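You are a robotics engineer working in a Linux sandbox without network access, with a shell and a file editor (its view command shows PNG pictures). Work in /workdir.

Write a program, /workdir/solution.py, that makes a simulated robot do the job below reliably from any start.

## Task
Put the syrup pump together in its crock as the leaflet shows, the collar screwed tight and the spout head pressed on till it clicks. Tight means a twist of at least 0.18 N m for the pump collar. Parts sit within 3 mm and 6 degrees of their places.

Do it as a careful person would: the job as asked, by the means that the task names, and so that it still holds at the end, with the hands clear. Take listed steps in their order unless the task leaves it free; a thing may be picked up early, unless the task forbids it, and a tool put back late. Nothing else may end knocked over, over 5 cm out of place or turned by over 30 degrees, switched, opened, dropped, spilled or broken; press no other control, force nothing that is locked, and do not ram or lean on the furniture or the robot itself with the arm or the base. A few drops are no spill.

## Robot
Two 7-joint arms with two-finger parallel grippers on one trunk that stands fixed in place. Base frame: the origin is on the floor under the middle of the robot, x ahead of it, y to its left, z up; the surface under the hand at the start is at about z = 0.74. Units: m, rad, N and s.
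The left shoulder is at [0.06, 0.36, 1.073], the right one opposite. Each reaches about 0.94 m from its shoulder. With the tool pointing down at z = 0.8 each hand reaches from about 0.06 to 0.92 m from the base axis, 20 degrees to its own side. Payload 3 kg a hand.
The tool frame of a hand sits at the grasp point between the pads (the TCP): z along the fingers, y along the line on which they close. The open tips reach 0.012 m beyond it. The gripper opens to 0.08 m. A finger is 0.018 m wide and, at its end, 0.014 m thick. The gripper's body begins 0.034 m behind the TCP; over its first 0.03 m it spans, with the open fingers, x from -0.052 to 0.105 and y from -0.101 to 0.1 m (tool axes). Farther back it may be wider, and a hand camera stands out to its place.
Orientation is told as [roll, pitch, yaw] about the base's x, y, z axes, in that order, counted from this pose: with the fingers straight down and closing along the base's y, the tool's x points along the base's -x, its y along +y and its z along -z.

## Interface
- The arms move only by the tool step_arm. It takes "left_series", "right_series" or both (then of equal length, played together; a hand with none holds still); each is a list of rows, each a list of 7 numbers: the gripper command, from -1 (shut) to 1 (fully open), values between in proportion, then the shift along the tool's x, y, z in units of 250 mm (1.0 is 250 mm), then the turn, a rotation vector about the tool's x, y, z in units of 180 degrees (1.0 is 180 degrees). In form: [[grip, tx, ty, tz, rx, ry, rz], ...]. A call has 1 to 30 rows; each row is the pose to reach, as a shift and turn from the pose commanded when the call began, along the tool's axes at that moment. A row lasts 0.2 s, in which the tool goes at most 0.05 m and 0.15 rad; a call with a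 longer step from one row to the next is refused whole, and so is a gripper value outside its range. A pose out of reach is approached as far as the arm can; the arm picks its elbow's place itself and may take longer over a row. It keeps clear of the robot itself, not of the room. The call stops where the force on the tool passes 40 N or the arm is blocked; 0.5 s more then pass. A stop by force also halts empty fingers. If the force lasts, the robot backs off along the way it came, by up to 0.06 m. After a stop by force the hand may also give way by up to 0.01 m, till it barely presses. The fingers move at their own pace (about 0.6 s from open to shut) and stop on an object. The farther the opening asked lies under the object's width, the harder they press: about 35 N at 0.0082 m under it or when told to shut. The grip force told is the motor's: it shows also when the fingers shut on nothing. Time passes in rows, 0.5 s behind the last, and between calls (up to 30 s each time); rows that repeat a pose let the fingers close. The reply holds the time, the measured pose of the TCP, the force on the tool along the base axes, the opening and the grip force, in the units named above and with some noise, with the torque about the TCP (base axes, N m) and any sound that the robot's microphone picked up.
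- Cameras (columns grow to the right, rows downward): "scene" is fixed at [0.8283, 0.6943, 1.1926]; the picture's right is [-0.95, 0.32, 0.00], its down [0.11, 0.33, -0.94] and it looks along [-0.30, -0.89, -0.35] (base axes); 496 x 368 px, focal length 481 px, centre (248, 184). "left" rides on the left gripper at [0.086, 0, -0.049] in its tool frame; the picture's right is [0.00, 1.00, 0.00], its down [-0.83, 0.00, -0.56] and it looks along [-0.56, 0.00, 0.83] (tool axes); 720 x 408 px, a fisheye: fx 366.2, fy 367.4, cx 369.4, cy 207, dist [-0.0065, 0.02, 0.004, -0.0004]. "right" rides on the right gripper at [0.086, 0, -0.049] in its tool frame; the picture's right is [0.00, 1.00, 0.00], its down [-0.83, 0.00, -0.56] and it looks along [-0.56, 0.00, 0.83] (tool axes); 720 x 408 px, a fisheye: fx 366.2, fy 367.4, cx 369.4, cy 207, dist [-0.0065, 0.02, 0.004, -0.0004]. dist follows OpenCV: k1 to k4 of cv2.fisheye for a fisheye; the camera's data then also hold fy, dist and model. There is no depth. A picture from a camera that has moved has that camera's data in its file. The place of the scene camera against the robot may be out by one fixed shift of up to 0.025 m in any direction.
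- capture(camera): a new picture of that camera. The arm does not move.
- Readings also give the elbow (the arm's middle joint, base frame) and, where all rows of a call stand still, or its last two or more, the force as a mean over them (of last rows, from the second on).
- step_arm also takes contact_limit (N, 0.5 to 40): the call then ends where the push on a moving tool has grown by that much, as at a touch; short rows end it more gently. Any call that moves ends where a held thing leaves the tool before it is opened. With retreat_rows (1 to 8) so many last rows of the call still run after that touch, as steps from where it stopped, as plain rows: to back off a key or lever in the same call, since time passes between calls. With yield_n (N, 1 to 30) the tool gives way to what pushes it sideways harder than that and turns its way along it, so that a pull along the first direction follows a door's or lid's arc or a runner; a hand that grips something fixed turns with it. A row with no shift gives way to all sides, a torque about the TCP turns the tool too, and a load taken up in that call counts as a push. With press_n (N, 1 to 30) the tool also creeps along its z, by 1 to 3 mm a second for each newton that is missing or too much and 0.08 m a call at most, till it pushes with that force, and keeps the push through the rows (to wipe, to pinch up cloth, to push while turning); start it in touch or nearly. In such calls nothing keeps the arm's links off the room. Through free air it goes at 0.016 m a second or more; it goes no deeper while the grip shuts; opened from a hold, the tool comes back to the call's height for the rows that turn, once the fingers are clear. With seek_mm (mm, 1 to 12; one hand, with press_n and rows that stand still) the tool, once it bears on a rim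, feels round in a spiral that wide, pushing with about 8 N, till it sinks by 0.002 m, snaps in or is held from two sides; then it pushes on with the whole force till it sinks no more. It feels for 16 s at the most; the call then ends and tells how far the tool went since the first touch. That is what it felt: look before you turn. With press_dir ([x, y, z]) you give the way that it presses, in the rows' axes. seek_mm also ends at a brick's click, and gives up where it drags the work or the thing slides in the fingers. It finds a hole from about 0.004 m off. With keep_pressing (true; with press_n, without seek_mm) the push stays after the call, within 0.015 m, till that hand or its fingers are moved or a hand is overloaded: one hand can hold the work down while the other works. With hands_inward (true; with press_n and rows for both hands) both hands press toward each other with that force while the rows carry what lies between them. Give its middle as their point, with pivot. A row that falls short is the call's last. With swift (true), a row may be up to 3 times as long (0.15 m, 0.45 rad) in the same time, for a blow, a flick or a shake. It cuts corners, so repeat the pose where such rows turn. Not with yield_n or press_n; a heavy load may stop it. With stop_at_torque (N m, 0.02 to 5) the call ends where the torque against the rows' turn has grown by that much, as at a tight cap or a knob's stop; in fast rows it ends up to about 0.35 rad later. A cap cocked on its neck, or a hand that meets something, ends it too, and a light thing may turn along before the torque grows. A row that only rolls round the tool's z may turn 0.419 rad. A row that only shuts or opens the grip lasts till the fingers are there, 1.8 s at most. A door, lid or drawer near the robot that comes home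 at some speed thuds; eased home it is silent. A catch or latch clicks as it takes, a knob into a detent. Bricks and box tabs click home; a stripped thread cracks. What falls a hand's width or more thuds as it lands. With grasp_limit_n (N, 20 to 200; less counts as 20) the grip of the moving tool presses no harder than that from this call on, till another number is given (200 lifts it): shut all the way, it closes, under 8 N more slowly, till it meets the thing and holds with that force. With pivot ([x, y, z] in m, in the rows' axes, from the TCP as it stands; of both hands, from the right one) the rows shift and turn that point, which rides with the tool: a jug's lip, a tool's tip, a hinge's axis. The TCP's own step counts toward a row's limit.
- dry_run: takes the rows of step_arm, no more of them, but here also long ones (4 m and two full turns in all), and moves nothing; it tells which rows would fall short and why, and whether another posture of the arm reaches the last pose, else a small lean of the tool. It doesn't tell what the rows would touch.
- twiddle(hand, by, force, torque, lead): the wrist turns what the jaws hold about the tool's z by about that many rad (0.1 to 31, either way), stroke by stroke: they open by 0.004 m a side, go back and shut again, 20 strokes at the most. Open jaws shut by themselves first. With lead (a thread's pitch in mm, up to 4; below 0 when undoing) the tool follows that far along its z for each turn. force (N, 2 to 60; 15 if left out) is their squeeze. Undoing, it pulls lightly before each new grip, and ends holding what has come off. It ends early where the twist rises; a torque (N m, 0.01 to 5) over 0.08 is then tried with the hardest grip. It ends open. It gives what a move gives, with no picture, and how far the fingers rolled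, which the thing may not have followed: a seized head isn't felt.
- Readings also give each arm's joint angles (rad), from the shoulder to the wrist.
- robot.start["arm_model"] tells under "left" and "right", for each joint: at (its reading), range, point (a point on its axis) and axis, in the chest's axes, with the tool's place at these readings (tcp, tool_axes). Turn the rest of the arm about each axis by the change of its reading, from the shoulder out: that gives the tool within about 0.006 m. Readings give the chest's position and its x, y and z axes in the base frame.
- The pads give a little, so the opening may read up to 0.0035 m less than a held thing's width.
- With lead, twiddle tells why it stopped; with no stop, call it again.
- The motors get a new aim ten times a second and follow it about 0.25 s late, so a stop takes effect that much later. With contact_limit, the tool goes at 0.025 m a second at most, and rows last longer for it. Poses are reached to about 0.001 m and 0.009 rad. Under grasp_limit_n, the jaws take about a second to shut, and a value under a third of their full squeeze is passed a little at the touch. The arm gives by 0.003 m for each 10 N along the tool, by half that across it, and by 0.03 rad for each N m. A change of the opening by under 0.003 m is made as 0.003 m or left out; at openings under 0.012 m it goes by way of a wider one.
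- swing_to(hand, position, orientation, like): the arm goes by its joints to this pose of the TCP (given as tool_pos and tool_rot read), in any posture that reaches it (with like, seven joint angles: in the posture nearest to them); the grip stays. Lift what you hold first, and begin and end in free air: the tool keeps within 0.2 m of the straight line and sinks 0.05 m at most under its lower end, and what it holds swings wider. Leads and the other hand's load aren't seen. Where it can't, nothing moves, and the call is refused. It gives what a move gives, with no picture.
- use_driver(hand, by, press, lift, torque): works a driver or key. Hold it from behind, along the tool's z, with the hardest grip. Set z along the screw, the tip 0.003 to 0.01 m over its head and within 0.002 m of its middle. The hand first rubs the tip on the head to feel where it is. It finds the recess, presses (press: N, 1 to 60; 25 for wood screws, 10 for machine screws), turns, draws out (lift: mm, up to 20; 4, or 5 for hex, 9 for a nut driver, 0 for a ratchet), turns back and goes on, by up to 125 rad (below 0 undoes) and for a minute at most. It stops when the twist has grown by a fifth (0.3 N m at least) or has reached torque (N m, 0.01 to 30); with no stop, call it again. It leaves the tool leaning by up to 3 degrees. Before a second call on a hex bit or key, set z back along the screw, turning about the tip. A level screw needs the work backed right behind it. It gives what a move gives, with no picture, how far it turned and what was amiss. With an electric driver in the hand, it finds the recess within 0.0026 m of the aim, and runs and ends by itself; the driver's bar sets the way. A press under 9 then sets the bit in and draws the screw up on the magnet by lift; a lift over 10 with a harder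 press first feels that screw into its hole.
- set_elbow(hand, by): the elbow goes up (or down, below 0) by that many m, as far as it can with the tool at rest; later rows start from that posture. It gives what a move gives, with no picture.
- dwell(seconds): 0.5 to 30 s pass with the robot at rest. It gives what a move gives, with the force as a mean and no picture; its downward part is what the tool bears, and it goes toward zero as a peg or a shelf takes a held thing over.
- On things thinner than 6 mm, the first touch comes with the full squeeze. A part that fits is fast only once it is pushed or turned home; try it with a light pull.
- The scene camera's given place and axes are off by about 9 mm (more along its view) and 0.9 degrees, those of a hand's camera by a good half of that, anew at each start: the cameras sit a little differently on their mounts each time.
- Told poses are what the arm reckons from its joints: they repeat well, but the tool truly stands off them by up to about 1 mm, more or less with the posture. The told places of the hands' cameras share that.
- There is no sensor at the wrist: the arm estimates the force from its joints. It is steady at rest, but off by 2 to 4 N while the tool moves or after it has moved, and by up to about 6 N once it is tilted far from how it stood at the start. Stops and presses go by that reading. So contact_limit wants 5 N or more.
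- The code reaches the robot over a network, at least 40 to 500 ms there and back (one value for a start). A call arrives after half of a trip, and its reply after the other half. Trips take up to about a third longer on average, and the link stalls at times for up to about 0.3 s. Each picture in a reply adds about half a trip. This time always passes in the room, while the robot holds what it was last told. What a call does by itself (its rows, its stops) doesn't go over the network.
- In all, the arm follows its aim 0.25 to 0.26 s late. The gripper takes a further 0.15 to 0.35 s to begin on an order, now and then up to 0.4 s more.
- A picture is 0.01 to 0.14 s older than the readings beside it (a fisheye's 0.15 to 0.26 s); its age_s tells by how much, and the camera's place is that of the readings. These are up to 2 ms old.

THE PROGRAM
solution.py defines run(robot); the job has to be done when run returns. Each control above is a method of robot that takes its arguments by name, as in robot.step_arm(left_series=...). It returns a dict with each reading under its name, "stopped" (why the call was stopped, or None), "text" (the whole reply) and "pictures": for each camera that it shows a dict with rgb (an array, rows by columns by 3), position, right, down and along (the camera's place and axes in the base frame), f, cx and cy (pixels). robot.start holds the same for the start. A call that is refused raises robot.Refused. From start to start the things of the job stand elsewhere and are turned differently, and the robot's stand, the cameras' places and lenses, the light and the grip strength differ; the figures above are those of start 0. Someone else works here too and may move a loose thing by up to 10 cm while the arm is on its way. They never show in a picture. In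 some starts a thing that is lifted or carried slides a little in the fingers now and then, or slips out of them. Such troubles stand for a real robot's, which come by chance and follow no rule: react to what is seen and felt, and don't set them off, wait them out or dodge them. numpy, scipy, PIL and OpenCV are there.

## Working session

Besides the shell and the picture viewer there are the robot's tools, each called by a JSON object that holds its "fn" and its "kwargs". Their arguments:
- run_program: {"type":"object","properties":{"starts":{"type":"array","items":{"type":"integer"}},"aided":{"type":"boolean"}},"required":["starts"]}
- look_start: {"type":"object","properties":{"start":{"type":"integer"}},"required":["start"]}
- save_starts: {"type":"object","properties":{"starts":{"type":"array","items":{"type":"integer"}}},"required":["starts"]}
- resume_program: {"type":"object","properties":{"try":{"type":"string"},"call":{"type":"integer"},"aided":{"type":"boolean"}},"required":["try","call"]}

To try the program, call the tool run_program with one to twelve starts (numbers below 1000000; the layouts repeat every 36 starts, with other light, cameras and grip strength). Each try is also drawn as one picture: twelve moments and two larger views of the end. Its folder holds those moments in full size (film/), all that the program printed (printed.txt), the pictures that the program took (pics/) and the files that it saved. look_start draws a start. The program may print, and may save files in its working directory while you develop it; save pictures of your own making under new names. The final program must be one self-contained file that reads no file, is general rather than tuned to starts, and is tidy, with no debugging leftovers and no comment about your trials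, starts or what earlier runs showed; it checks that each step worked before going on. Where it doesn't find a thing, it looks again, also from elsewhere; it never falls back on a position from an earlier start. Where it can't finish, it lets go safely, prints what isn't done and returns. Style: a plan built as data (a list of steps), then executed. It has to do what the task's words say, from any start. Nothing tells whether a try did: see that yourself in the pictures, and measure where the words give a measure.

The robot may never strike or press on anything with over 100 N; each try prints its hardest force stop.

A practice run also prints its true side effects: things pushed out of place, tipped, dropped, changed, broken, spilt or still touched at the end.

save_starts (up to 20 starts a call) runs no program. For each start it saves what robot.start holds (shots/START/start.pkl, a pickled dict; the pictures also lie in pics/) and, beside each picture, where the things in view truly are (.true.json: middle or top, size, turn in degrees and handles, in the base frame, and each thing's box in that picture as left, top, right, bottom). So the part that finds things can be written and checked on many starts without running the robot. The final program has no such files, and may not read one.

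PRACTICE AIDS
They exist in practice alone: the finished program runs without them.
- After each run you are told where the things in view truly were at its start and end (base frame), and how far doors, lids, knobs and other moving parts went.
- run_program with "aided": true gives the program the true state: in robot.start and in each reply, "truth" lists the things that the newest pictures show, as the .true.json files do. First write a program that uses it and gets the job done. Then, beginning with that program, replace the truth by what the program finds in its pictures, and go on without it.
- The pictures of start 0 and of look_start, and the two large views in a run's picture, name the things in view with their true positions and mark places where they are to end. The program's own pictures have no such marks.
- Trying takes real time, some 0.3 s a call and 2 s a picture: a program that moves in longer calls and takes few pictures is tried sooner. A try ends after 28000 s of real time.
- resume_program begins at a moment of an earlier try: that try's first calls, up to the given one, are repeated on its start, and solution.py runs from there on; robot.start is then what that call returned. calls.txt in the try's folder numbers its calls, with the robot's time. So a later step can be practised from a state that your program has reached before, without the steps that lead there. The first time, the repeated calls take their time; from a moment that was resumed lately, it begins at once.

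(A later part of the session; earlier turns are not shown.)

```bash
cd /workdir; cat src/80_job.py
```

```text
# ---------------------------------------------------------------- the job

ATTEMPTS = 6
NUDGES = np.vstack([np.zeros(3), circle(6)[[0, 2, 4, 1, 3, 5]]])
TIGHT_TORQUE = 0.4  # well over the 0.18 N m asked for, as the arm feels a twist only roughly


def seen_in_hand(view, body):
    """The held body where the view shows it: it may have slid or tipped between the fingers."""
    def fitted(guess):
        held = inv(view.hand) @ guess.frame
        spread = np.array([0.0002, 0.0001, 0.0001, 0.002, 0.003])
        return fit_edges([view], lambda n: body.at(view.hand @ frame_of(n[:3], (*n[3:], 0)) @ held), spread, (5, 3, 2, 2))

    near, near_share = fitted(body)
    far, far_share = fitted(slide_to_edges([view], body.moved(-0.012 * UP), [UP], 0.013))
    note("in hand", near_share, (near.foot - body.foot) * 1e3, np.degrees(difference(body.frame, near.frame)[1]), far_share, (far.foot - body.foot) * 1e3)
    return far if far_share > max(0.35, near_share + 0.1) else near


def sits_right(step, seat, part, above=0.0):
    """Whether the part is in its place, or on its axis and up to so far above it."""
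    shift = part.top - part.at(seat).top
    askew = norm(difference(seat, part.frame)[1]) if step.kind is SPOUT else part.tilt
    return norm(shift - np.clip(shift[2], 0, above) * UP) < 0.0027 and askew < 0.09


class Job:
    def __init__(self, robot):
        self.link = Link(robot)
        self.scene = Scene(self.link)
        self.mishaps = Trouble, robot.Refused
        self.to_do = list(PLAN)
        self.carried = None  # the grasp on a part that may still be put back
        self.failed = []  # the tool frames in which the present part couldn't be taken

    def take(self, grasp):
        scene, step, arm = self.scene, grasp.step, grasp.arm
        kind, taking = step.kind, grasp.start @ inv(grasp.held)
        scene.loose[kind] = scene.loose[kind].at(grasp.start)
        scene.swing(arm, taking, grasp.taking_posture)
        arm.jaws(step.gape)
        arm.go(raised(taking, HOVER))
        arm.feel(raised(scene.confirm(arm, kind) @ inv(grasp.held), 0.035))
        taking = scene.confirm(arm, kind) @ inv(grasp.held)
        arm.creep(raised(taking, 0.035))
        self.failed.append(taking)
        if arm.feel(taking) > 0.003:
            raise Trouble(f"something is in the hand's way at the {kind.name}")
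        arm.creep(taking)
        arm.jaws(step.clasp, 4, grasp_limit_n=step.squeeze)
        note("shut", kind.name, arm.opening, arm.read("gripper_force"))
        part = scene.loose.pop(kind)
        if step.inside:
            note("inside grip", (settle([scene.look(arm)], kind, part, 0.002).foot - carry(arm.frame, grasp.held[:3, 3])) @ arm.frame[:3, :3] * 1e3, truth=(kind, part))
            part = part.at(arm.frame @ grasp.held)
        elif step.finish != "lay aside":
            was = part
            part = settle([scene.look(arm)], kind, part, 0.002)
            note("gripped", kind.name, (part.foot - was.foot) @ arm.frame[:3, :3] * 1e3, truth=(kind, part))
        grasp.start, grasp.held = part.frame, inv(arm.frame) @ part.frame
        self.carried = grasp
        arm.move(raised(taking, 0.006), step=0.0003 if kind is SEAL and on_post(part) else 0.002)
        self.check_hold(grasp)
        self.failed.pop()

    def check_hold(self, grasp):
        grasp.arm.hold(3)
        note("holds", grasp.step.kind.name, grasp.arm.opening)
        if not grasp.step.widths[0] <= grasp.arm.opening <= grasp.step.widths[1]:
            raise Trouble(f"the fingers don't hold the {grasp.step.kind.name}")

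    def carry(self, grasp, goal, posture):
        """Carries the held part to over this frame of it."""
        load = Body(grasp.step.kind.lathes, grasp.held).surface()
        grasp.arm.go(raised(grasp.arm.frame, 0.015), step=0.005)
        self.scene.carry_over(grasp.arm, load, goal @ inv(grasp.held), posture)

    def put_down(self, grasp, goal, posture):
        """Sets the held part down in this frame of it, and lets go."""
        arm, down = grasp.arm, goal @ inv(grasp.held)
        if norm(arm.frame[:3, 3] - down[:3, 3]) > 0.025:
            self.carry(grasp, raised(goal, 0.06), posture)
            arm.go(raised(down, 0.04))
        arm.feel(down, 0.001)
        self.carried = None
        arm.let_go(grasp.step.gape)

    def aim(self, step, grasp, within):
        """Looks at the crock and the held part, and returns the tool frame that brings the part to its seat."""
        view = self.scene.look(grasp.arm)
        part = seen_in_hand(view, Body(step.kind.lathes, view.hand @ grasp.held))
        note("held", step.kind.name, truth=(step.kind, part))
        grasp.held = inv(view.hand) @ part.frame
        self.scene.track_crock([view], within, (part,))
        return frame_of(self.scene.seat(step)[:3, 3] - grasp.end[:3, 3]) @ grasp.end @ inv(grasp.held)

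    def lower(self, step, grasp):
        """Brings the held part over its seat and lowers it in, feeling for the way where it catches."""
        scene, arm = self.scene, grasp.arm
        entry = scene.crock.surface()[:, 2].max() - scene.seat(step)[2, 3]
        self.carry(grasp, raised(grasp.end, entry + 0.025 - step.short), grasp.putting_posture)
        self.check_hold(grasp)
        home = self.aim(step, grasp, 0.008)
        beyond = 0 if step.finish == "drop in" else 0.004
        for reach in (0.0013, 0.0026):
            arm.go(raised(home, entry + 0.02), step=0.01)
            home = self.aim(step, grasp, 0.004)
            for nudge in reach * NUDGES:
                goal = frame_of(nudge) @ home
                arm.creep(raised(goal, min(arm.frame[2, 3] - home[2, 3], entry) + 0.004))
                left = arm.feel(raised(goal, step.short - beyond), beyond + 0.0015, step.push) - beyond
                note("lowered", step.kind.name, left * 1e3, (arm.frame - home)[:2, 3] * 1e3, truth=(step.kind, None))
                self.check_hold(grasp)
                if left < 0.003:
                    self.carried = None
                    return
        raise Trouble(f"the {step.kind.name} doesn't go in")

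    def click_on(self, arm):
        for force in (10, 20, 25, 30, 30):
            reply = arm.press(force, 10)
            note("press", force, arm.frame[:3, 3], reply.get("heard"))
            if reply.get("heard"):
                return
        raise Trouble("the spout head doesn't click")

    def place(self, step):
        """Brings the part from the table to its seat, by way of a free spot if it has to be set up first."""
        scene, kind = self.scene, step.kind
        if kind is SPOUT:
            scene.read_label()
        for _ in range(4):
            if kind not in scene.loose:
                raise Trouble(f"the {kind.name} is not to be seen")
            spot, obstacles = scene.free_spot(kind), scene.obstacles(kind)
            grasps = [best_grasp(arm, ways, obstacles, self.failed)
                      for ways in ways_to_fit(step, scene.loose[kind], scene.seat(step), spot, len(self.failed)) for arm in scene.arms]
            grasp = min(filter(None, grasps), key=lambda grasp: grasp.cost, default=None)
            if not grasp:
                raise Trouble(f"the {kind.name} is out of reach")
            note("grasp", kind.name, grasp.step.finish, grasp.arm.side, grasp.cost, *[np.degrees(np.arccos(min(1, -(f @ inv(grasp.held))[2, 2]))) for f in (grasp.start, grasp.end)])
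            self.take(grasp)
            if grasp.step.finish != "lay aside":
                self.lower(step, grasp)
                if step.finish == "click on":
                    self.click_on(grasp.arm)
                grasp.arm.let_go(step.gape)
                return
            self.put_down(grasp, grasp.end, grasp.putting_posture)
            scene.examine(kind, spot)
        raise Trouble(f"the {kind.name} doesn't stay upright")

    def reach_over(self, step, tips, width):
        """Brings an upright hand over the seated part. Returns its arm and the frame with the fingertips at this height on the part."""
        scene = self.scene
        arm = scene.nearest_arm(scene.crock.foot)

        def frame():
            return hand_frame(scene.seat(step)[:3, 3] + (tips + 0.012) * UP, arm.facing(scene.crock.foot))

        view = scene.look_from(arm, raised(frame(), 0.035))
        scene.track_crock([view], 0.008, (Body(step.kind.lathes, scene.seat(step)),))
        arm.jaws(width)
        arm.creep(raised(frame(), 0.02))
        return arm, frame()

    def push_home(self, step):
        arm, flange = self.reach_over(step, 0.112, 0.03)
        arm.feel(raised(flange, -0.004))
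        arm.press(15)
        note("pushed", (arm.frame - flange)[2, 3] * 1e3, truth=(step.kind, None))
        arm.go(raised(flange, 0.04), step=0.01)

    def is_tight(self, arm):
        """Twists what is between the jaws slowly, while pressing the crock onto the table so that it doesn't turn along."""
        arm.jaws(0, 4, grasp_limit_n=200)
        for rows in (30, 20):
            arm.press(28)
            stroke = [(np.zeros(3), 0.02 * (row + 1) * UP) for row in range(rows)]
            stopped = arm.play(stroke, press_n=28, stop_at_torque=TIGHT_TORQUE)["stopped"]
            note("tight", stopped, arm.read("moment"), truth=(COLLAR, None))
            if "torque" not in (stopped or ""):
                return False
        return True

    def screw_tight(self, step, part):
        above = part.foot[2] - self.scene.seat(step)[2, 3]
        arm, grip = self.reach_over(step, above + step.tips, step.gape)
        if arm.feel(grip) > 0.003:
            raise Trouble("something is in the hand's way at the collar")
        for _ in range(18):
            arm.creep(grip)
            reply = self.link.call("twiddle", hand=arm.side, by=3.0, force=30, torque=0.08, lead=3)
            note("twiddle", reply["fingers rolled"], reply["stopped"], arm.frame[:3, 3], truth=(COLLAR, None))
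            sunk = 0.003 * reply["fingers rolled"] / (2 * np.pi)
            grip, above = raised(grip, -np.clip(above, 0, sunk)), above - sunk
            if reply["stopped"]:
                if self.is_tight(arm):
                    arm.let_go(step.gape)
                    return
                arm.move(raised(arm.frame, 0.001))
                arm.jaws(step.gape, 3)
        raise Trouble("the collar doesn't get tight")

    def free_hands(self):
        """Puts back what a hand still holds, and takes the hands away."""
        grasp, self.carried = self.carried, None
        try:
            if grasp:
                grasp.arm.hold(3)
                if grasp.arm.opening > 0.002 and abs(grasp.arm.opening - grasp.step.clasp) > 0.002:
                    self.put_down(grasp, grasp.start, grasp.taking_posture)
        except self.mishaps as mishap:
            print(f"Putting back failed: {mishap}.")
        for arm in self.scene.arms:
            if arm.frame[2, 3] < TRAVEL_Z - 0.03:
                arm.let_go(arm.opening + (0.016 if arm.grip == -1 else 0))

    def look_again(self, step):
        """Finds everything anew. Returns the step's part if it is on its seat; if it is elsewhere, it waits as loose."""
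        scene = self.scene
        scene.find_crock()
        views = [view for arm in scene.arms[::-1] for view in scene.sweep(arm)]
        scene.survey([step.kind for step in self.to_do], views)
        part = scene.on_seat(step)
        if part and sits_right(step, scene.seat(step), part, step.short + 0.001 if step.finish in ("push home", "screw tight") else 0):
            scene.loose.pop(step.kind, None)
            return part
        if part:
            scene.loose[step.kind] = part
        elif not scene.track_down(step.kind, views):
            scene.track_down(step.kind, [view for arm in scene.arms for view in scene.sweep(arm, WIDE_SWEEP)])
        return None

    def fit(self, step, again):
        scene = self.scene
        part = self.look_again(step) if again else None
        if not part:
            self.place(step)
        if step.finish == "push home":
            self.push_home(step)
        if step.finish == "screw tight":
            part = part or scene.on_seat(step)
            if not part or not sits_right(step, scene.seat(step), part, step.short + 0.001):
                raise Trouble("the collar doesn't sit on the neck")
            self.screw_tight(step, part)
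        part = scene.on_seat(step)
        if not part or not sits_right(step, scene.seat(step), part):
            raise Trouble(f"the {step.kind.name} is not in its place")
        if step.finish != "drop in":
            scene.join(step.kind, part)

    def prepare(self, again):
        scene = self.scene
        for arm in sorted(scene.arms, key=lambda arm: -abs(arm.frame[1, 3])):
            arm.park()
        scene.find_crock()
        scene.survey([step.kind for step in PLAN], [view for arm in scene.arms[::-1] for view in scene.calibrate(arm)])

    def persist(self, action):
        """Does something, with new attempts after mishaps. Returns whether it got done."""
        self.failed = []
        for attempt in range(ATTEMPTS):
            try:
                action(attempt > 0)
                return True
            except self.mishaps as mishap:
                note("TROUBLE", mishap, truth=(self.to_do[0].kind, None))
                self.free_hands()
        return False

    def work(self):
        if self.persist(self.prepare):
            while self.to_do and self.persist(partial(self.fit, self.to_do[0])):
                self.to_do.pop(0)
        for arm in self.scene.arms:
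            arm.park()


def run(robot):
    job = Job(robot)
    try:
        job.work()
    except job.mishaps as mishap:
        print(f"Stopped: {mishap}.")
    if job.to_do:
        print(f"Not done: {', '.join(step.kind.name for step in job.to_do)}.")
    else:
        print("The pump is put together, the collar is tight and the spout head has clicked.")
```

```bash
cd /workdir; cat src/60_plan.py src/65_grasp.py
```

```text
# ---------------------------------------------------------------- the plan


@dataclass(frozen=True)
class Step:
    """How one part is fitted. Heights and widths are in m."""
    kind: Kind
    finish: str  # "set down", "push home", "drop in", "screw tight", "click on" or "lay aside"
    tips: float  # the fingertips' height over the part's foot
    gape: float  # the jaws' opening around the part
    widths: tuple  # the least and the most that they are open when they hold it
    seat: float = 0.0  # the part's foot over the crock's, when it is home
    short: float = 0.001  # how far over its seat the part is when the hand has lowered it
    guide: Kind = CROCK  # the thing on whose axis it goes
    clasp: float = 0.0  # the opening asked for to hold it; more than the gape takes it from inside
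    squeeze: float = 40.0  # in N
    push: float = TOUCH  # in N, the most with which it is lowered

    @property
    def inside(self):
        return self.clasp > self.gape


PLAN = [
    Step(SEAL, "set down", tips=0.002, gape=0.0, widths=(0.001, 0.008), seat=0.135, short=0.0, clasp=0.02),
    Step(BARREL, "push home", tips=0.1035, gape=0.066, widths=(0.041, 0.047), seat=0.0335, short=0.0015, push=15.0),
    Step(BALL, "drop in", tips=0.0025, gape=0.032, widths=(0.011, 0.018), seat=0.055, short=0.091, guide=BARREL),
    Step(SPRING, "drop in", tips=0.038, gape=0.042, widths=(0.02, 0.026), seat=0.06, short=0.05, guide=BARREL),
    Step(PLUNGER, "set down", tips=0.046, gape=0.036, widths=(0.009, 0.014), seat=0.11, guide=BARREL),
    Step(COLLAR, "screw tight", tips=0.0175, gape=0.076, widths=(0.05, 0.057), seat=0.1274, short=0.009),
    Step(RING, "set down", tips=0.003, gape=0.044, widths=(0.022, 0.028), seat=0.151, short=0.0),
    Step(SPOUT, "click on", tips=0.0105, gape=0.056, widths=(0.03, 0.038), seat=0.177, short=0.0087),
]

# The seal stays round only if it is held from inside. The post fills it, so it is first squeezed off and laid on the table.
OFF_POST = Step(SEAL, "lay aside", tips=0.0013, gape=0.058, widths=(0.003, 0.024), squeeze=20.0)
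BY_WALL = Step(SEAL, "lay aside", tips=-0.0045, gape=0.02, widths=(0.002, 0.009), squeeze=20.0)
# ---------------------------------------------------------------- choosing a grasp

SPINS = np.array([frame_of(turn=angle * UP) for angle in np.arange(48) * np.pi / 24])
LEANS = np.arange(-9, 12) * 0.1
EITHER_WAY = np.array([0, np.pi])
HOVER = 0.09


@dataclass
class Ways:
    """The ways to move a part: from any of its starts, with any of the grips, to any of the ends."""
    step: Step
    starts: np.ndarray  # frames of the part that all look alike
    grips: np.ndarray  # tool frames in the part's frame
    ends: np.ndarray
    costs: object = 0.0  # of the grips


def grips(step, spins=(0.0,)):
    """Tool frames in the part's frame, for each spin about its axis and each lean about the jaws' line."""
    return np.array([hand_frame((step.tips + 0.012 * np.cos(lean) + 0.009 * abs(np.sin(lean))) * UP, spin, lean)
                     for spin in spins for lean in ([0.0] if step.inside else LEANS)])


def alike(step, body):
    return body.frame[None] if step.kind is SPOUT else body.frame @ SPINS


def ways_upright(step, body, ends):
    """The ways to stand a part up that stands or lies on its side."""
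    if body.tilt > TOPPLED:
        level = body.frame @ grips(step, bearing(body.frame[2]) + EITHER_WAY)
        level, lifts = level[level[:, 2, 2] < -0.4], np.arange(0, 0.011, 0.002)
        held = np.vstack([inv(body.frame) @ raised(level, lift) for lift in lifts])
        return Ways(step, body.frame[None], held, ends, np.repeat(150 * lifts, len(level)))
    if step.kind is SPOUT:  # its tube shows best when it points to the camera
        spins = np.add.outer(EITHER_WAY, np.linspace(-0.65, 0.65, 11)).ravel()
        costs = np.repeat(np.sin(spins) ** 2 + 0.3 * (np.cos(spins) > 0), len(LEANS))
        return Ways(step, body.frame[None], grips(step, spins), ends, costs)
    return Ways(step, body.frame @ SPINS, grips(step), ends)


def ways_from_above(step, body, point, across, ends, cost=0.0):
    """The ways to move a part without tipping it; the jaws close on the point, across a level direction."""
    held = inv(body.frame) @ frame_of(point) @ grips(step, across + EITHER_WAY)
    return Ways(step, body.frame[None], held, ends, cost)


def ways_to_fit(step, body, seat, spot, failures):
    """The ways to bring a part to its seat or, if it can't go there as it is, to lay it down better at the spot."""
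    kind, aside = step.kind, replace(step, finish="lay aside")

    def at_spot(*bodies, gap=0.001):
        return np.vstack([frame_of((*spot[:2], gap)) @ SPINS @ grounded(body).frame for body in bodies])

    if kind is SEAL and on_post(body):
        return [ways_upright(replace(OFF_POST, tips=OFF_POST.tips + 0.0005 * failures), body, at_spot(body))]
    if kind is SEAL and (body.tilt > 0.15 or TABLE_Z + 0.008 < body.foot[2] < seat[2, 3] - 0.005):
        rim = carry(body.frame, 0.018 * unit(body.frame[2, :3] * [1, 1, 0]) + 0.0057 * UP)
        return [ways_from_above(BY_WALL, body, rim, bearing(body.frame[:3, 2]) + np.pi / 2, at_spot(body))]
    if body.tilt > UPSIDE_DOWN:
        lying = [fallen(kind, fall) for fall in kind.falls if fall[1] < 180]
        spins = np.add.outer([-bearing(pose.frame[2]) for pose in lying], EITHER_WAY).ravel()
        held = frame_of(0.012 * UP, (np.pi, 0, 0)) @ grips(replace(step, tips=0.0), spins)
        ways = [Ways(aside, alike(step, body), held, at_spot(*lying, gap=0.002))]
    elif body.tilt > TOPPLED and kind is SPOUT:
        ways = [ways_upright(replace(aside, tips=-0.004), body, at_spot(body.at(np.eye(4)), gap=0.0055))]
    else:
        ways = [ways_upright(step, body, alike(step, body.at(raised(seat, step.short))))]
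    if body.tilt > TOPPLED:
        as_it_lies = replace(aside, tips=max(-0.007, TABLE_Z + 0.0015 - body.middle[2]), widths=(0.008, step.widths[1]))
        across = bearing(body.frame[:3, 0 if kind is SPOUT else 2])
        ways.append(ways_from_above(as_it_lies, body, body.middle, across, at_spot(body), cost=7.0))
    return ways


class Approaches:
    """A table of tool frames that an arm might come down to, and how awkward each is."""

    def __init__(self, arm, step, frames, obstacles):
        self.frames, self.opening = frames, step.gape
        flat, shape = frames.reshape(-1, 4, 4), frames.shape[:2]
        angles, slack = arm.chain.solve(flat)
        slack = np.minimum(slack, arm.chain.solve(raised(flat, HOVER), angles)[1] + 0.05)
        lean = np.arccos(np.clip(-flat[:, 2, 2], -1, 1))
        strain = 2 * ramp(slack, 0.5, 0.15) ** 2 + 0.5 * norm(flat[:, :2, 3] - arm.shoulder[:2], axis=1) + 0.2 * np.abs(angles[:, 4])
        strain += (lean + lean ** 2) * (1.2 if step.kind in (SEAL, COLLAR, SPOUT) else 0.4)
        self.strain = np.where((slack > 0.15) & (headroom(flat, hand_boxes(step.gape)) > 0.0005), strain, np.inf).reshape(shape)
        self.angles, self.joints = angles.reshape(*shape, 7), arm.chain.place(angles)[0].reshape(*shape, 7, 3)
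        self.obstacles = [points[norm(points[:, :2] - flat[0, :2, 3], axis=1) < 0.4] for points in obstacles]

    def crowding(self, index):
        return crowding(self.frames[index], self.joints[index], self.opening, *self.obstacles)


def cheapest(costs, extra):
    """The index with the least sum of its cost and extra(index), which is slow to work out; and that sum."""
    best, least = None, np.inf
    for index in zip(*np.unravel_index(np.argsort(costs, axis=None), costs.shape)):
        if costs[index] >= least:
            break
        total = costs[index] + extra(index)
        if total < least:
            best, least = index, total
    return best, least


@dataclass
class Grasp:
    cost: float
    step: Step
    arm: Arm
    start: np.ndarray  # the part's frame before and after the move
    end: np.ndarray
    held: np.ndarray  # the part's frame in the tool frame
    taking_posture: np.ndarray
    putting_posture: np.ndarray


def best_grasp(arm, ways, obstacles, failed):
    """The arm's least awkward way to move the part, unlike the tool frames that failed; None if it has none."""
    step = ways.step
    surface = Body(step.kind.lathes, np.eye(4)).surface()
    clear = np.array([step.inside or hand_gaps(grip, step.gape, surface).min() > 0.002 for grip in ways.grips], bool)
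    take, put = (Approaches(arm, step, frames[:, None] @ ways.grips, obstacles) for frames in (ways.starts, ways.ends))
    costs = take.strain + np.where(clear, ways.costs, np.inf)
    for frame in failed:
        costs = costs + 4 * ramp(norm((take.frames - frame) * [1, 1, 1, 20], axis=(2, 3)), 0.8, 0.2)

    @lru_cache(None)
    def best_put(grip):
        return cheapest(put.strain[:, grip], lambda end: put.crowding((*end, grip)))

    least = put.strain.min(0)
    taking, cost = cheapest(costs + least, lambda index: take.crowding(index) + best_put(index[1])[1] - least[index[1]])
    if taking is None:
        return None
    (start, grip), (end,) = taking, best_put(taking[1])[0]
    return Grasp(cost, step, arm, ways.starts[start], ways.ends[end], inv(ways.grips[grip]), take.angles[taking], put.angles[end, grip])
```

```bash
cd /workdir; cat src/70_scene.py; cat dev/hook.py dev/b.sh dev/r1.py dev/lg.sh
```

```text
# ---------------------------------------------------------------- keeping track of the table

# Where the hands look from: x, y and pitch. A sweep counts from the crock, with y toward the arm's own side.
FIRST_LOOKS = [(0.56, 0.2, 0.5), (0.56, -0.2, 0.5), (0.4, -0.4, 0.4), (0.4, 0.4, 0.4), (0.4, 0.05, 0.2), (0.7, 0.05, 0.3)]
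SWEEP = [(-0.22, 0.22, 0.4), (-0.06, 0.22, 0.45), (0.1, 0.22, 0.1), (0.1, 0.04, 0.1), (-0.06, 0.04, 0.45), (-0.22, 0.04, 0.4)]
WIDE_SWEEP = [(-0.3, 0.12, 0.55), (-0.3, 0.4, 0.5), (-0.1, 0.45, 0.3), (0.15, 0.4, 0.1), (0.25, 0.15, 0.0), (0.0, 0.12, 0.3)]


class Scene:
    """Looks through the hands' cameras, and keeps what they have shown."""

    def __init__(self, link):
        self.link = link
        self.arms = Arm(link, "left"), Arm(link, "right")
        self.crock = Body(CROCK.lathes, np.eye(4))  # with the parts fitted so far; its x axis points to the label
        self.fitted = {CROCK: np.eye(4)}  # their frames in the crock's, by kind
        self.loose = {}  # the parts that wait, by kind
        self.stands = self.clutter = self.on_table = np.zeros((0, 3))

    def others(self, kind):
        return [self.crock, *(body for other, body in self.loose.items() if other is not kind)]

    def obstacles(self, kind=None):
        """The solid points and the clutter that a hand has to avoid when it fetches this kind."""
        return columns(np.vstack([self.stands, *(body.surface() for body in self.others(kind))])), columns(self.clutter)

    def seat(self, step):
        return self.crock.frame @ frame_of((*self.fitted[step.guide][:2, 3], step.seat))

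    def join(self, kind, body):
        """Adds a fitted part to the crock. Its top shows best, so it is taken to reach straight down from there."""
        self.fitted[kind] = frame_of(carry(inv(self.crock.frame), body.top) - norm(body.top - body.foot) * UP)
        self.crock = self.crock.joined(body.at(self.crock.frame @ self.fitted[kind]))

    def free_spot(self, kind):
        """A point on the table, amid the things, with room for the hand and not far from this part."""
        points = np.vstack(self.obstacles(kind))
        spots = Patch(self.crock.foot, 0.3, 0.01).points.reshape(-1, 3)
        spots = spots[Delaunay(self.on_table[:, :2]).find_simplex(spots[:, :2]) >= 0]
        room = [cKDTree(points[points[:, 2] > TABLE_Z + height, :2]).query(spots[:, :2])[0] - wanted
                for height, wanted in ((0, 0.075), (0.035, 0.125))]
        way = norm(spots - self.loose[kind].foot, axis=1) + norm(spots - self.crock.foot, axis=1) + 10 * ramp(spots[:, 0], 0.65, 1.65)
        return spots[(np.minimum(room, 0).sum(0) - 0.05 * way).argmax()]

    def nearest_arm(self, point):
        return min(self.arms, key=lambda arm: norm(arm.shoulder - point))

    def swing(self, arm, frame, like=EASY_POSTURE):
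        for other in self.arms:
            if other is not arm:
                other.park()
        arm.swing(frame, like)

    def carry_over(self, arm, load, goal, like):
        """Carries a load, given as points in the tool frame, to over the goal, as low as the things on the way allow."""
        obstacles = self.obstacles()
        things = cKDTree(np.vstack(obstacles))
        lowest = max(goal[2, 3], arm.frame[2, 3])
        for z in np.arange(lowest, max(lowest, TRAVEL_Z) + 0.03, 0.03):
            start, end = (raised(frame, z - frame[2, 3]) for frame in (arm.frame, goal))
            start, end = arm.nearest_in_reach(start, arm.read("joint angles"))[0], arm.nearest_in_reach(end, like)[0]
            frames, joints = arm.arc(start, end, like)
            if (things.query(np.vstack([carry(frame, load) for frame in (start, *frames)]))[0].min() > 0.012
                    and all(crowding(*row, 0.08, *obstacles, margin=0.015) < 1 for row in zip(frames[:-1], joints))):
                break
        note("carry", z, goal[2, 3], len(frames))
        arm.follow(np.vstack([line(arm.frame, start, 0.035), frames]))

    def look(self, arm):
        self.link.call("dwell", seconds=0.5)
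        return View(self.link.call("capture", camera=arm.side)["pictures"][arm.side], arm)

    def look_from(self, arm, frame):
        """A view from this tool frame, or from as near to it as there is reach and room."""
        frame, angles = arm.nearest_in_reach(frame)
        joints, obstacles = arm.chain.place(angles[None])[0][0], self.obstacles()
        while frame[2, 3] < TRAVEL_Z and crowding(frame, joints, 0.08, *obstacles, margin=0.005) > 1:
            frame, joints = raised(frame, 0.01), joints + 0.01 * UP
        frame = arm.nearest_in_reach(frame)[0]
        self.swing(arm, frame)
        if frame[2, 3] < TRAVEL_Z - 0.005:
            arm.go(frame)
        return self.look(arm)

    def look_round(self, point, turns):
        arm = self.nearest_arm(point)
        return [self.look_from(arm, hand_frame(point, arm.facing(point) + turn)) for turn in turns]

    def look_into_crock(self):
        arm = self.nearest_arm(self.crock.foot)
        tipped = [hand_frame(np.zeros(3), arm.facing(self.crock.foot) + turn, 0.35) for turn in (0, 1, -1, 2, -2)]
        frames = np.array([frame_of(self.crock.foot + 0.31 * UP - carry(frame, LENS)) @ frame for frame in tipped])
        return self.look_from(arm, frames[np.minimum(arm.chain.solve(frames)[1], 0.36).argmax()])

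    def sweep(self, arm, places=SWEEP):
        x, y, _ = self.crock.foot
        return [self.look_from(arm, hand_frame((max(x + ahead, 0.3), y + aside * arm.outward, TRAVEL_Z - 0.02), pitch=pitch))
                for ahead, aside, pitch in places]

    def find_crock(self):
        views = []
        for x, y, pitch in FIRST_LOOKS:
            views.append(self.look_from(self.arms[y < 0], hand_frame((x, y, TRAVEL_Z), pitch=pitch)))
            for rating, body in search(views, CROCK, Patch((0.6, 0), 0.55, 0.004))[:1] if len(views) > 1 else []:
                note("first look", rating, body.foot)
                if rating > 0.3:
                    self.crock = self.crock.at(frame_of(body.foot - self.crock.foot) @ self.crock.frame)
                    return
        raise Trouble("the crock is not to be seen")

    def track_crock(self, views, within, others=()):
        crock = settle(views, CROCK, self.crock, within, others)
        match = outline_match(views, crock, others)
        note("crock", match, (crock.foot - self.crock.foot) * 1e3, truth=(CROCK, crock))
        if match < 0.3:
            raise Trouble("the crock is not where it was")
        self.crock = crock

    def read_label(self):
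        """Looks at the crock from its label's side, and measures where the label faces."""
        front = self.crock.frame[:3, 0]
        spot = self.crock.foot + 0.13 * front + 0.32 * UP
        arm = min(self.arms, key=lambda arm: abs(wrap(bearing(-front) - arm.facing(spot))))
        views = [self.look_from(arm, hand_frame(spot, bearing(-front)))]
        self.track_crock(views, 0.008)
        angle, clear = label_bearing(views, self.crock)
        self.crock = self.crock.at(frame_of(self.crock.foot, angle * UP))
        note("label", np.degrees(angle), clear, truth=(CROCK, self.crock))
        if clear < 0.3:
            raise Trouble("the crock's label is not to be seen")

    def calibrate(self, arm):
        """Works out how the arm's camera sits, from views of the crock all round; returns the views."""
        views, (x, y, _) = self.sweep(arm), self.crock.foot
        for z, turn in ((1.07, -1.9), (1.07, 0), (1.07, 1.9), (0.93, 1.9), (0.93, 0), (0.93, -1.9)):
            views.append(self.look_from(arm, hand_frame((x, y, z), arm.facing(self.crock.foot) + turn)))

        def arrange(numbers):
            arm.mount = frame_of(numbers[2:5], numbers[5:])
            return self.crock.moved((*numbers[:2], 0))

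        crock, share = fit_edges(views, arrange, np.repeat([0.0033, 0.0013, 0.0027], (2, 3, 3)), (24, 16, 10, 6, 4, 2, 2))
        note("calibrated", arm.side, share, crock.foot)
        if share < 0.45:
            raise Trouble(f"the {arm.side} camera's views of the crock don't agree")
        self.crock = crock
        return views

    def survey(self, kinds, views):
        """Finds the crock, those of these kinds that stand upright, and whatever else is on the table."""
        self.track_crock(best_views(views, self.crock, ()), 0.012)
        self.crock = self.crock.at(frame_of(self.crock.foot, label_bearing(views, self.crock)[0] * UP))
        self.loose = {}
        for kind in kinds:
            for rating, body in search(views, kind, Patch(self.crock.foot, 0.46, 0.002), (self.crock,))[:1]:
                note("found", kind.name, rating, body.foot, truth=(kind, body))
                if rating > 0.3:
                    self.loose[kind] = body
        bodies = self.others(None)
        self.on_table = np.vstack([self.on_table, *(body.surface() for body in bodies)])
        points = standing_points([view.without(bodies) for view in views], Patch(self.crock.foot, 0.48, 0.0025))
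        self.stands = np.vstack([self.stands, stand_tops(points, self.crock.foot, self.loose.get(SEAL))])
        known = np.vstack([self.stands, *(body.surface() for body in bodies)])
        self.clutter = np.vstack([self.clutter[self.clutter[:, 2] > TABLE_Z + 0.12], clutter_among(points, known)])

    def examine(self, kind, point):
        """Looks for a part from close by, however it may lie, and notes it if it is near this point."""
        self.loose.pop(kind, None)
        views, others = self.look_round(point * [1, 1, 0] + (TABLE_Z + 0.15) * UP, (1.3, 0, -1.3)), self.others(kind)
        bodies = [body for _, body in search(views, kind, Patch(point, 0.08, 0.002), others, or_fallen=True)[:4]]
        if kind is SEAL:
            bodies = [fit_pose(views, kind, tipped_to_colour(views, body), others, free=True) for body in bodies[:2]]
        rating, body = max(((likeness(views, kind, body, others), body) for body in bodies), key=lambda entry: entry[0], default=(0, None))
        note("examined", kind.name, rating, *([body.middle, np.degrees(body.tilt)] if body else []), truth=(kind, None))
        if rating > 0.42:
            self.loose[kind] = body
            self.clutter = self.clutter[cKDTree(body.surface()[:, :2]).query(self.clutter[:, :2])[0] > 0.012]
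        return kind in self.loose

    def track_down(self, kind, views):
        """Searches the views for a part that may have fallen, and examines the likeliest places."""
        self.loose.pop(kind, None)
        places = []
        for rating, body in search(views, kind, Patch(self.crock.foot, 0.55, 0.002), self.others(kind), or_fallen=True):
            if rating > 0.12 and len(places) < 4 and all(norm(body.middle - place) > 0.05 for place in places):
                places.append(body.middle)
                note("candidate", kind.name, rating, body.middle, np.degrees(body.tilt), truth=(kind, None))
        return any(self.examine(kind, place) for place in places)

    def confirm(self, arm, kind):
        """Looks at a waiting part from the hand that is over it, and returns its frame."""
        views, others = [self.look(arm)], self.others(kind)
        body = settle(views, kind, self.loose[kind], 0.005, others)
        match = outline_match(views, body, others)
        note("confirm", kind.name, match, body.foot, truth=(kind, body))
        if match < 0.28:
            raise Trouble(f"the {kind.name} is not where it was")
        self.loose[kind] = body
        return body.frame

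    def on_seat(self, step):
        """Looks the part's seat over, and returns the part as it sits there, or None."""
        kind, part = step.kind, Body(step.kind.lathes, self.seat(step))
        if step.finish == "drop in":
            view = self.look_into_crock()
            self.track_crock([view], 0.008)
            barrel = Body(BARREL.lathes, self.crock.frame @ self.fitted[BARREL])
            part = part.at(self.seat(step))
            note("inside", kind.name, blue_patches(view, barrel), outline_match([view], part, (barrel,)), truth=(kind, part))
            return part if (blue_patches(view, barrel) > 1.15 if kind is BALL else outline_match([view], part, (barrel,)) > 0.3) else None
        views = self.look_round(part.top + 0.055 * UP, (0.8, -0.8))
        self.track_crock(views, 0.008, (part,))
        part = slide_to_edges(views, part.at(raised(self.seat(step), 0.005)), [UP], 0.008, (self.crock,))
        part = fit_pose(views, kind, part, (self.crock,), free=True)
        rating = likeness(views, kind, part, (self.crock,))
        note("on seat", kind.name, rating, (part.top - part.at(self.seat(step)).top) * 1e3, np.degrees(difference(self.seat(step), part.frame)[1]), truth=(kind, part))
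        return part if rating > 0.3 else None
# ---- dev hook
import pickle as _pk, time as _time
np.set_printoptions(precision=4, suppress=True, linewidth=200)
_KN = {'crock': 'syrup crock', 'neck seal': 'neck seal', 'barrel': 'pump barrel', 'ball': 'valve ball', 'spring': 'pump spring', 'plunger': 'pump plunger', 'portion ring': 'portion ring', 'collar': 'pump collar', 'spout head': 'spout head'}
_G = dict(link=None, n=0, T={}, views=[], notes=[], job=None, quiet=[])
def _fmt(x):
    if isinstance(x, (float, np.floating)): return f'{x:.4g}'
    if isinstance(x, np.ndarray): return str(np.round(x, 4 if np.abs(x).max() < 1.5 and x.size == 3 and abs(x[2]) > 0.7 and abs(x[0]) > 0.2 else 1).tolist())
    return str(x)
def note(*a, truth=None):
    L = _G['link']; s = f"[{_G['n']}|{L.readings['clock']:.0f}|v{len(_G['views'])-1}] " + ' '.join(map(_fmt, a))
    if truth and _KN[truth[0].name] in _G['T']:
        t = _G['T'][_KN[truth[0].name]]; s += f" || T {t['centre']} tilt {t['tilt']} yaw {t['yaw']} z {t['foot_top_z']}"
        if truth[1] is not None:
            b = truth[1]; h = t['size'][2] / 2; c = carry(b.frame, np.array([0.028 if truth[0] is SPOUT else 0, 0, h])); s += f" err {np.round((c - t['centre']) * 1e3, 1).tolist()}"
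            if truth[0] in (SPOUT, CROCK): s += f" dyaw {np.degrees(wrap(bearing(b.frame[:3, 0]) - np.radians(t['yaw'] - 90))):.1f}"
    _G['notes'].append(s); open('log.txt', 'a').write(s + '\n')
    if a[0] in ('TROUBLE',): print(s[:200])
_call = Link.call
def _logged(self, control, **kw):
    _G['link'] = self; _G['n'] += 1; r = _call(self, control, **kw)
    for t in r.get('truth') or []:
        o = _G['T'].get(t['name']); _G['T'][t['name']] = t
        if o and norm(np.subtract(o['centre'], t['centre'])) > 0.004 and max(o['foot_top_z'][0], t['foot_top_z'][0]) < 0.757: note('MOVED', t['name'], o['centre'], t['centre'], t['tilt'])
    hs = [h for h in ('left', 'right') if h + '_series' in kw or kw.get('hand') == h]
    if r.get('stopped') or r.get('heard'): note('  stop', control, str(r.get('stopped'))[:110], r.get('heard'), *[np.array(r[h + k], float) for h in hs for k in ('_tool_pos', '_wrist_force')], *[r[h + '_opening'] for h in hs])
    J = _G['job']; t = _G['T'].get(_KN[J.to_do[0].kind.name]) if J and J.to_do else None
    if hs: open('trace.txt', 'a').write(f"[{_G['n']}|{r['clock']:.1f}] {control} {len(kw.get(hs[0] + '_series', ''))} " + ' '.join(f'{k}={v}' for k, v in kw.items() if k in ('contact_limit', 'press_n', 'grasp_limit_n', 'stop_at_torque', 'seek_mm')) + f" {hs[0][0]} " + ' '.join(str(r[hs[0] + k]) for k in ('_tool_pos', '_tool_rot', '_wrist_force', '_opening', '_gripper_force')) + f" Mz {r[hs[0] + '_moment'][2]} {str(r.get('stopped') or '')[:60]} {r.get('heard') or ''}" + (f" T {t['centre']} {t['tilt']} {t['yaw']}" if t else '') + '\n')
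    if control == 'capture':
        h = kw['camera']; L = self.readings; p = dict(r['pictures'][h]); p['rgb'] = cv2.imencode('.png', p['rgb'])[1]
        _G['views'].append(dict(pic=p, hand=h, pose=np.r_[L[h + '_tool_pos'], L[h + '_tool_rot']], w=L[h + '_opening'], q=L[h + '_joint angles'], T={k: v for k, v in _G['T'].items()}, n=_G['n']))
    return r
Link.call = _logged
_init = Job.__init__
def _newinit(self, robot): _init(self, robot); _G['job'] = self
Job.__init__ = _newinit
_fit = Job.fit
_KINDS = {k.name: k for k in (CROCK, *(s.kind for s in PLAN))}
def _newfit(self, step, again):
    S = self.scene
    _pk.dump(dict(crock=S.crock.frame, fitted={k.name: f for k, f in S.fitted.items()}, loose={k.name: b.frame for k, b in S.loose.items()}, stands=S.stands, clutter=S.clutter, on_table=S.on_table, mounts=[a.mount for a in S.arms],
                  grips=[a.grip for a in S.arms], left=len(self.to_do), again=again, failed=self.failed, model=self.link.readings['arm_model'], T=_G['T']), open(f"state_{_G['n']}.pkl", 'wb'))
    note('STEP', step.kind.name, again)
    return _fit(self, step, again)
Job.fit = _newfit
def _restore(robot, path):
    D = _pk.load(open(path, 'rb')); robot.start['arm_model'] = D['model']; J = Job(robot); S = J.scene; _G['link'] = J.link; _G['T'] = D['T']
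    S.crock = S.crock.at(D['crock'])
    for n, f in D['fitted'].items():
        if n != 'crock': S.join(_KINDS[n], Body(_KINDS[n].lathes, D['crock'] @ f))
    S.loose = {_KINDS[n]: Body(_KINDS[n].lathes, f) for n, f in D['loose'].items()}; S.stands, S.clutter, S.on_table = D['stands'], D['clutter'], D['on_table']
    for a, m, g in zip(S.arms, D['mounts'], D['grips']): a.mount, a.grip = m, g
    J.to_do = J.to_do[-D['left']:]; J.failed = D['failed']
    return J, D['again']
_run = run
def run(robot):
    t0 = _time.process_time()
    try: _run(robot)
    finally:
        J = _G['job']
        _pk.dump(dict(views=_G['views'], mounts={a.side: a.mount for a in J.scene.arms}, notes=_G['notes']), open('views.pkl', 'wb'))
        print('cpu', round(_time.process_time() - t0), 'calls', _G['n'], 'views', len(_G['views']))
#!/bin/bash
cd /workdir; dev/mk.sh src/*.py dev/hook.py "$@"
def run(robot):
    J, again = _restore(robot, '/workdir/runs/041_start11/state_115.pkl')
    J.to_do = J.to_do[:2]
    try:
        J.fit(J.to_do[0], False); J.to_do.pop(0); J.fit(J.to_do[0], False)
    except Trouble as e: note('TROUBLE', e)
    finally: _pk.dump(dict(views=_G['views'], mounts={a.side: a.mount for a in J.scene.arms}, notes=_G['notes']), open('views.pkl', 'wb'))
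#!/bin/bash
# lg.sh run from to [trace]
f=/workdir/runs/$1/${4:-log}.txt; awk -F'[][|]' -v a=$2 -v b=$3 '$2>=a && $2<=b' $f | sed 's/stopped in row/r/; s/ hand): the/)/; s/; the comm[a-z ]*//; s/, / /g; s/\.0\b//g' | cut -c1-230
```

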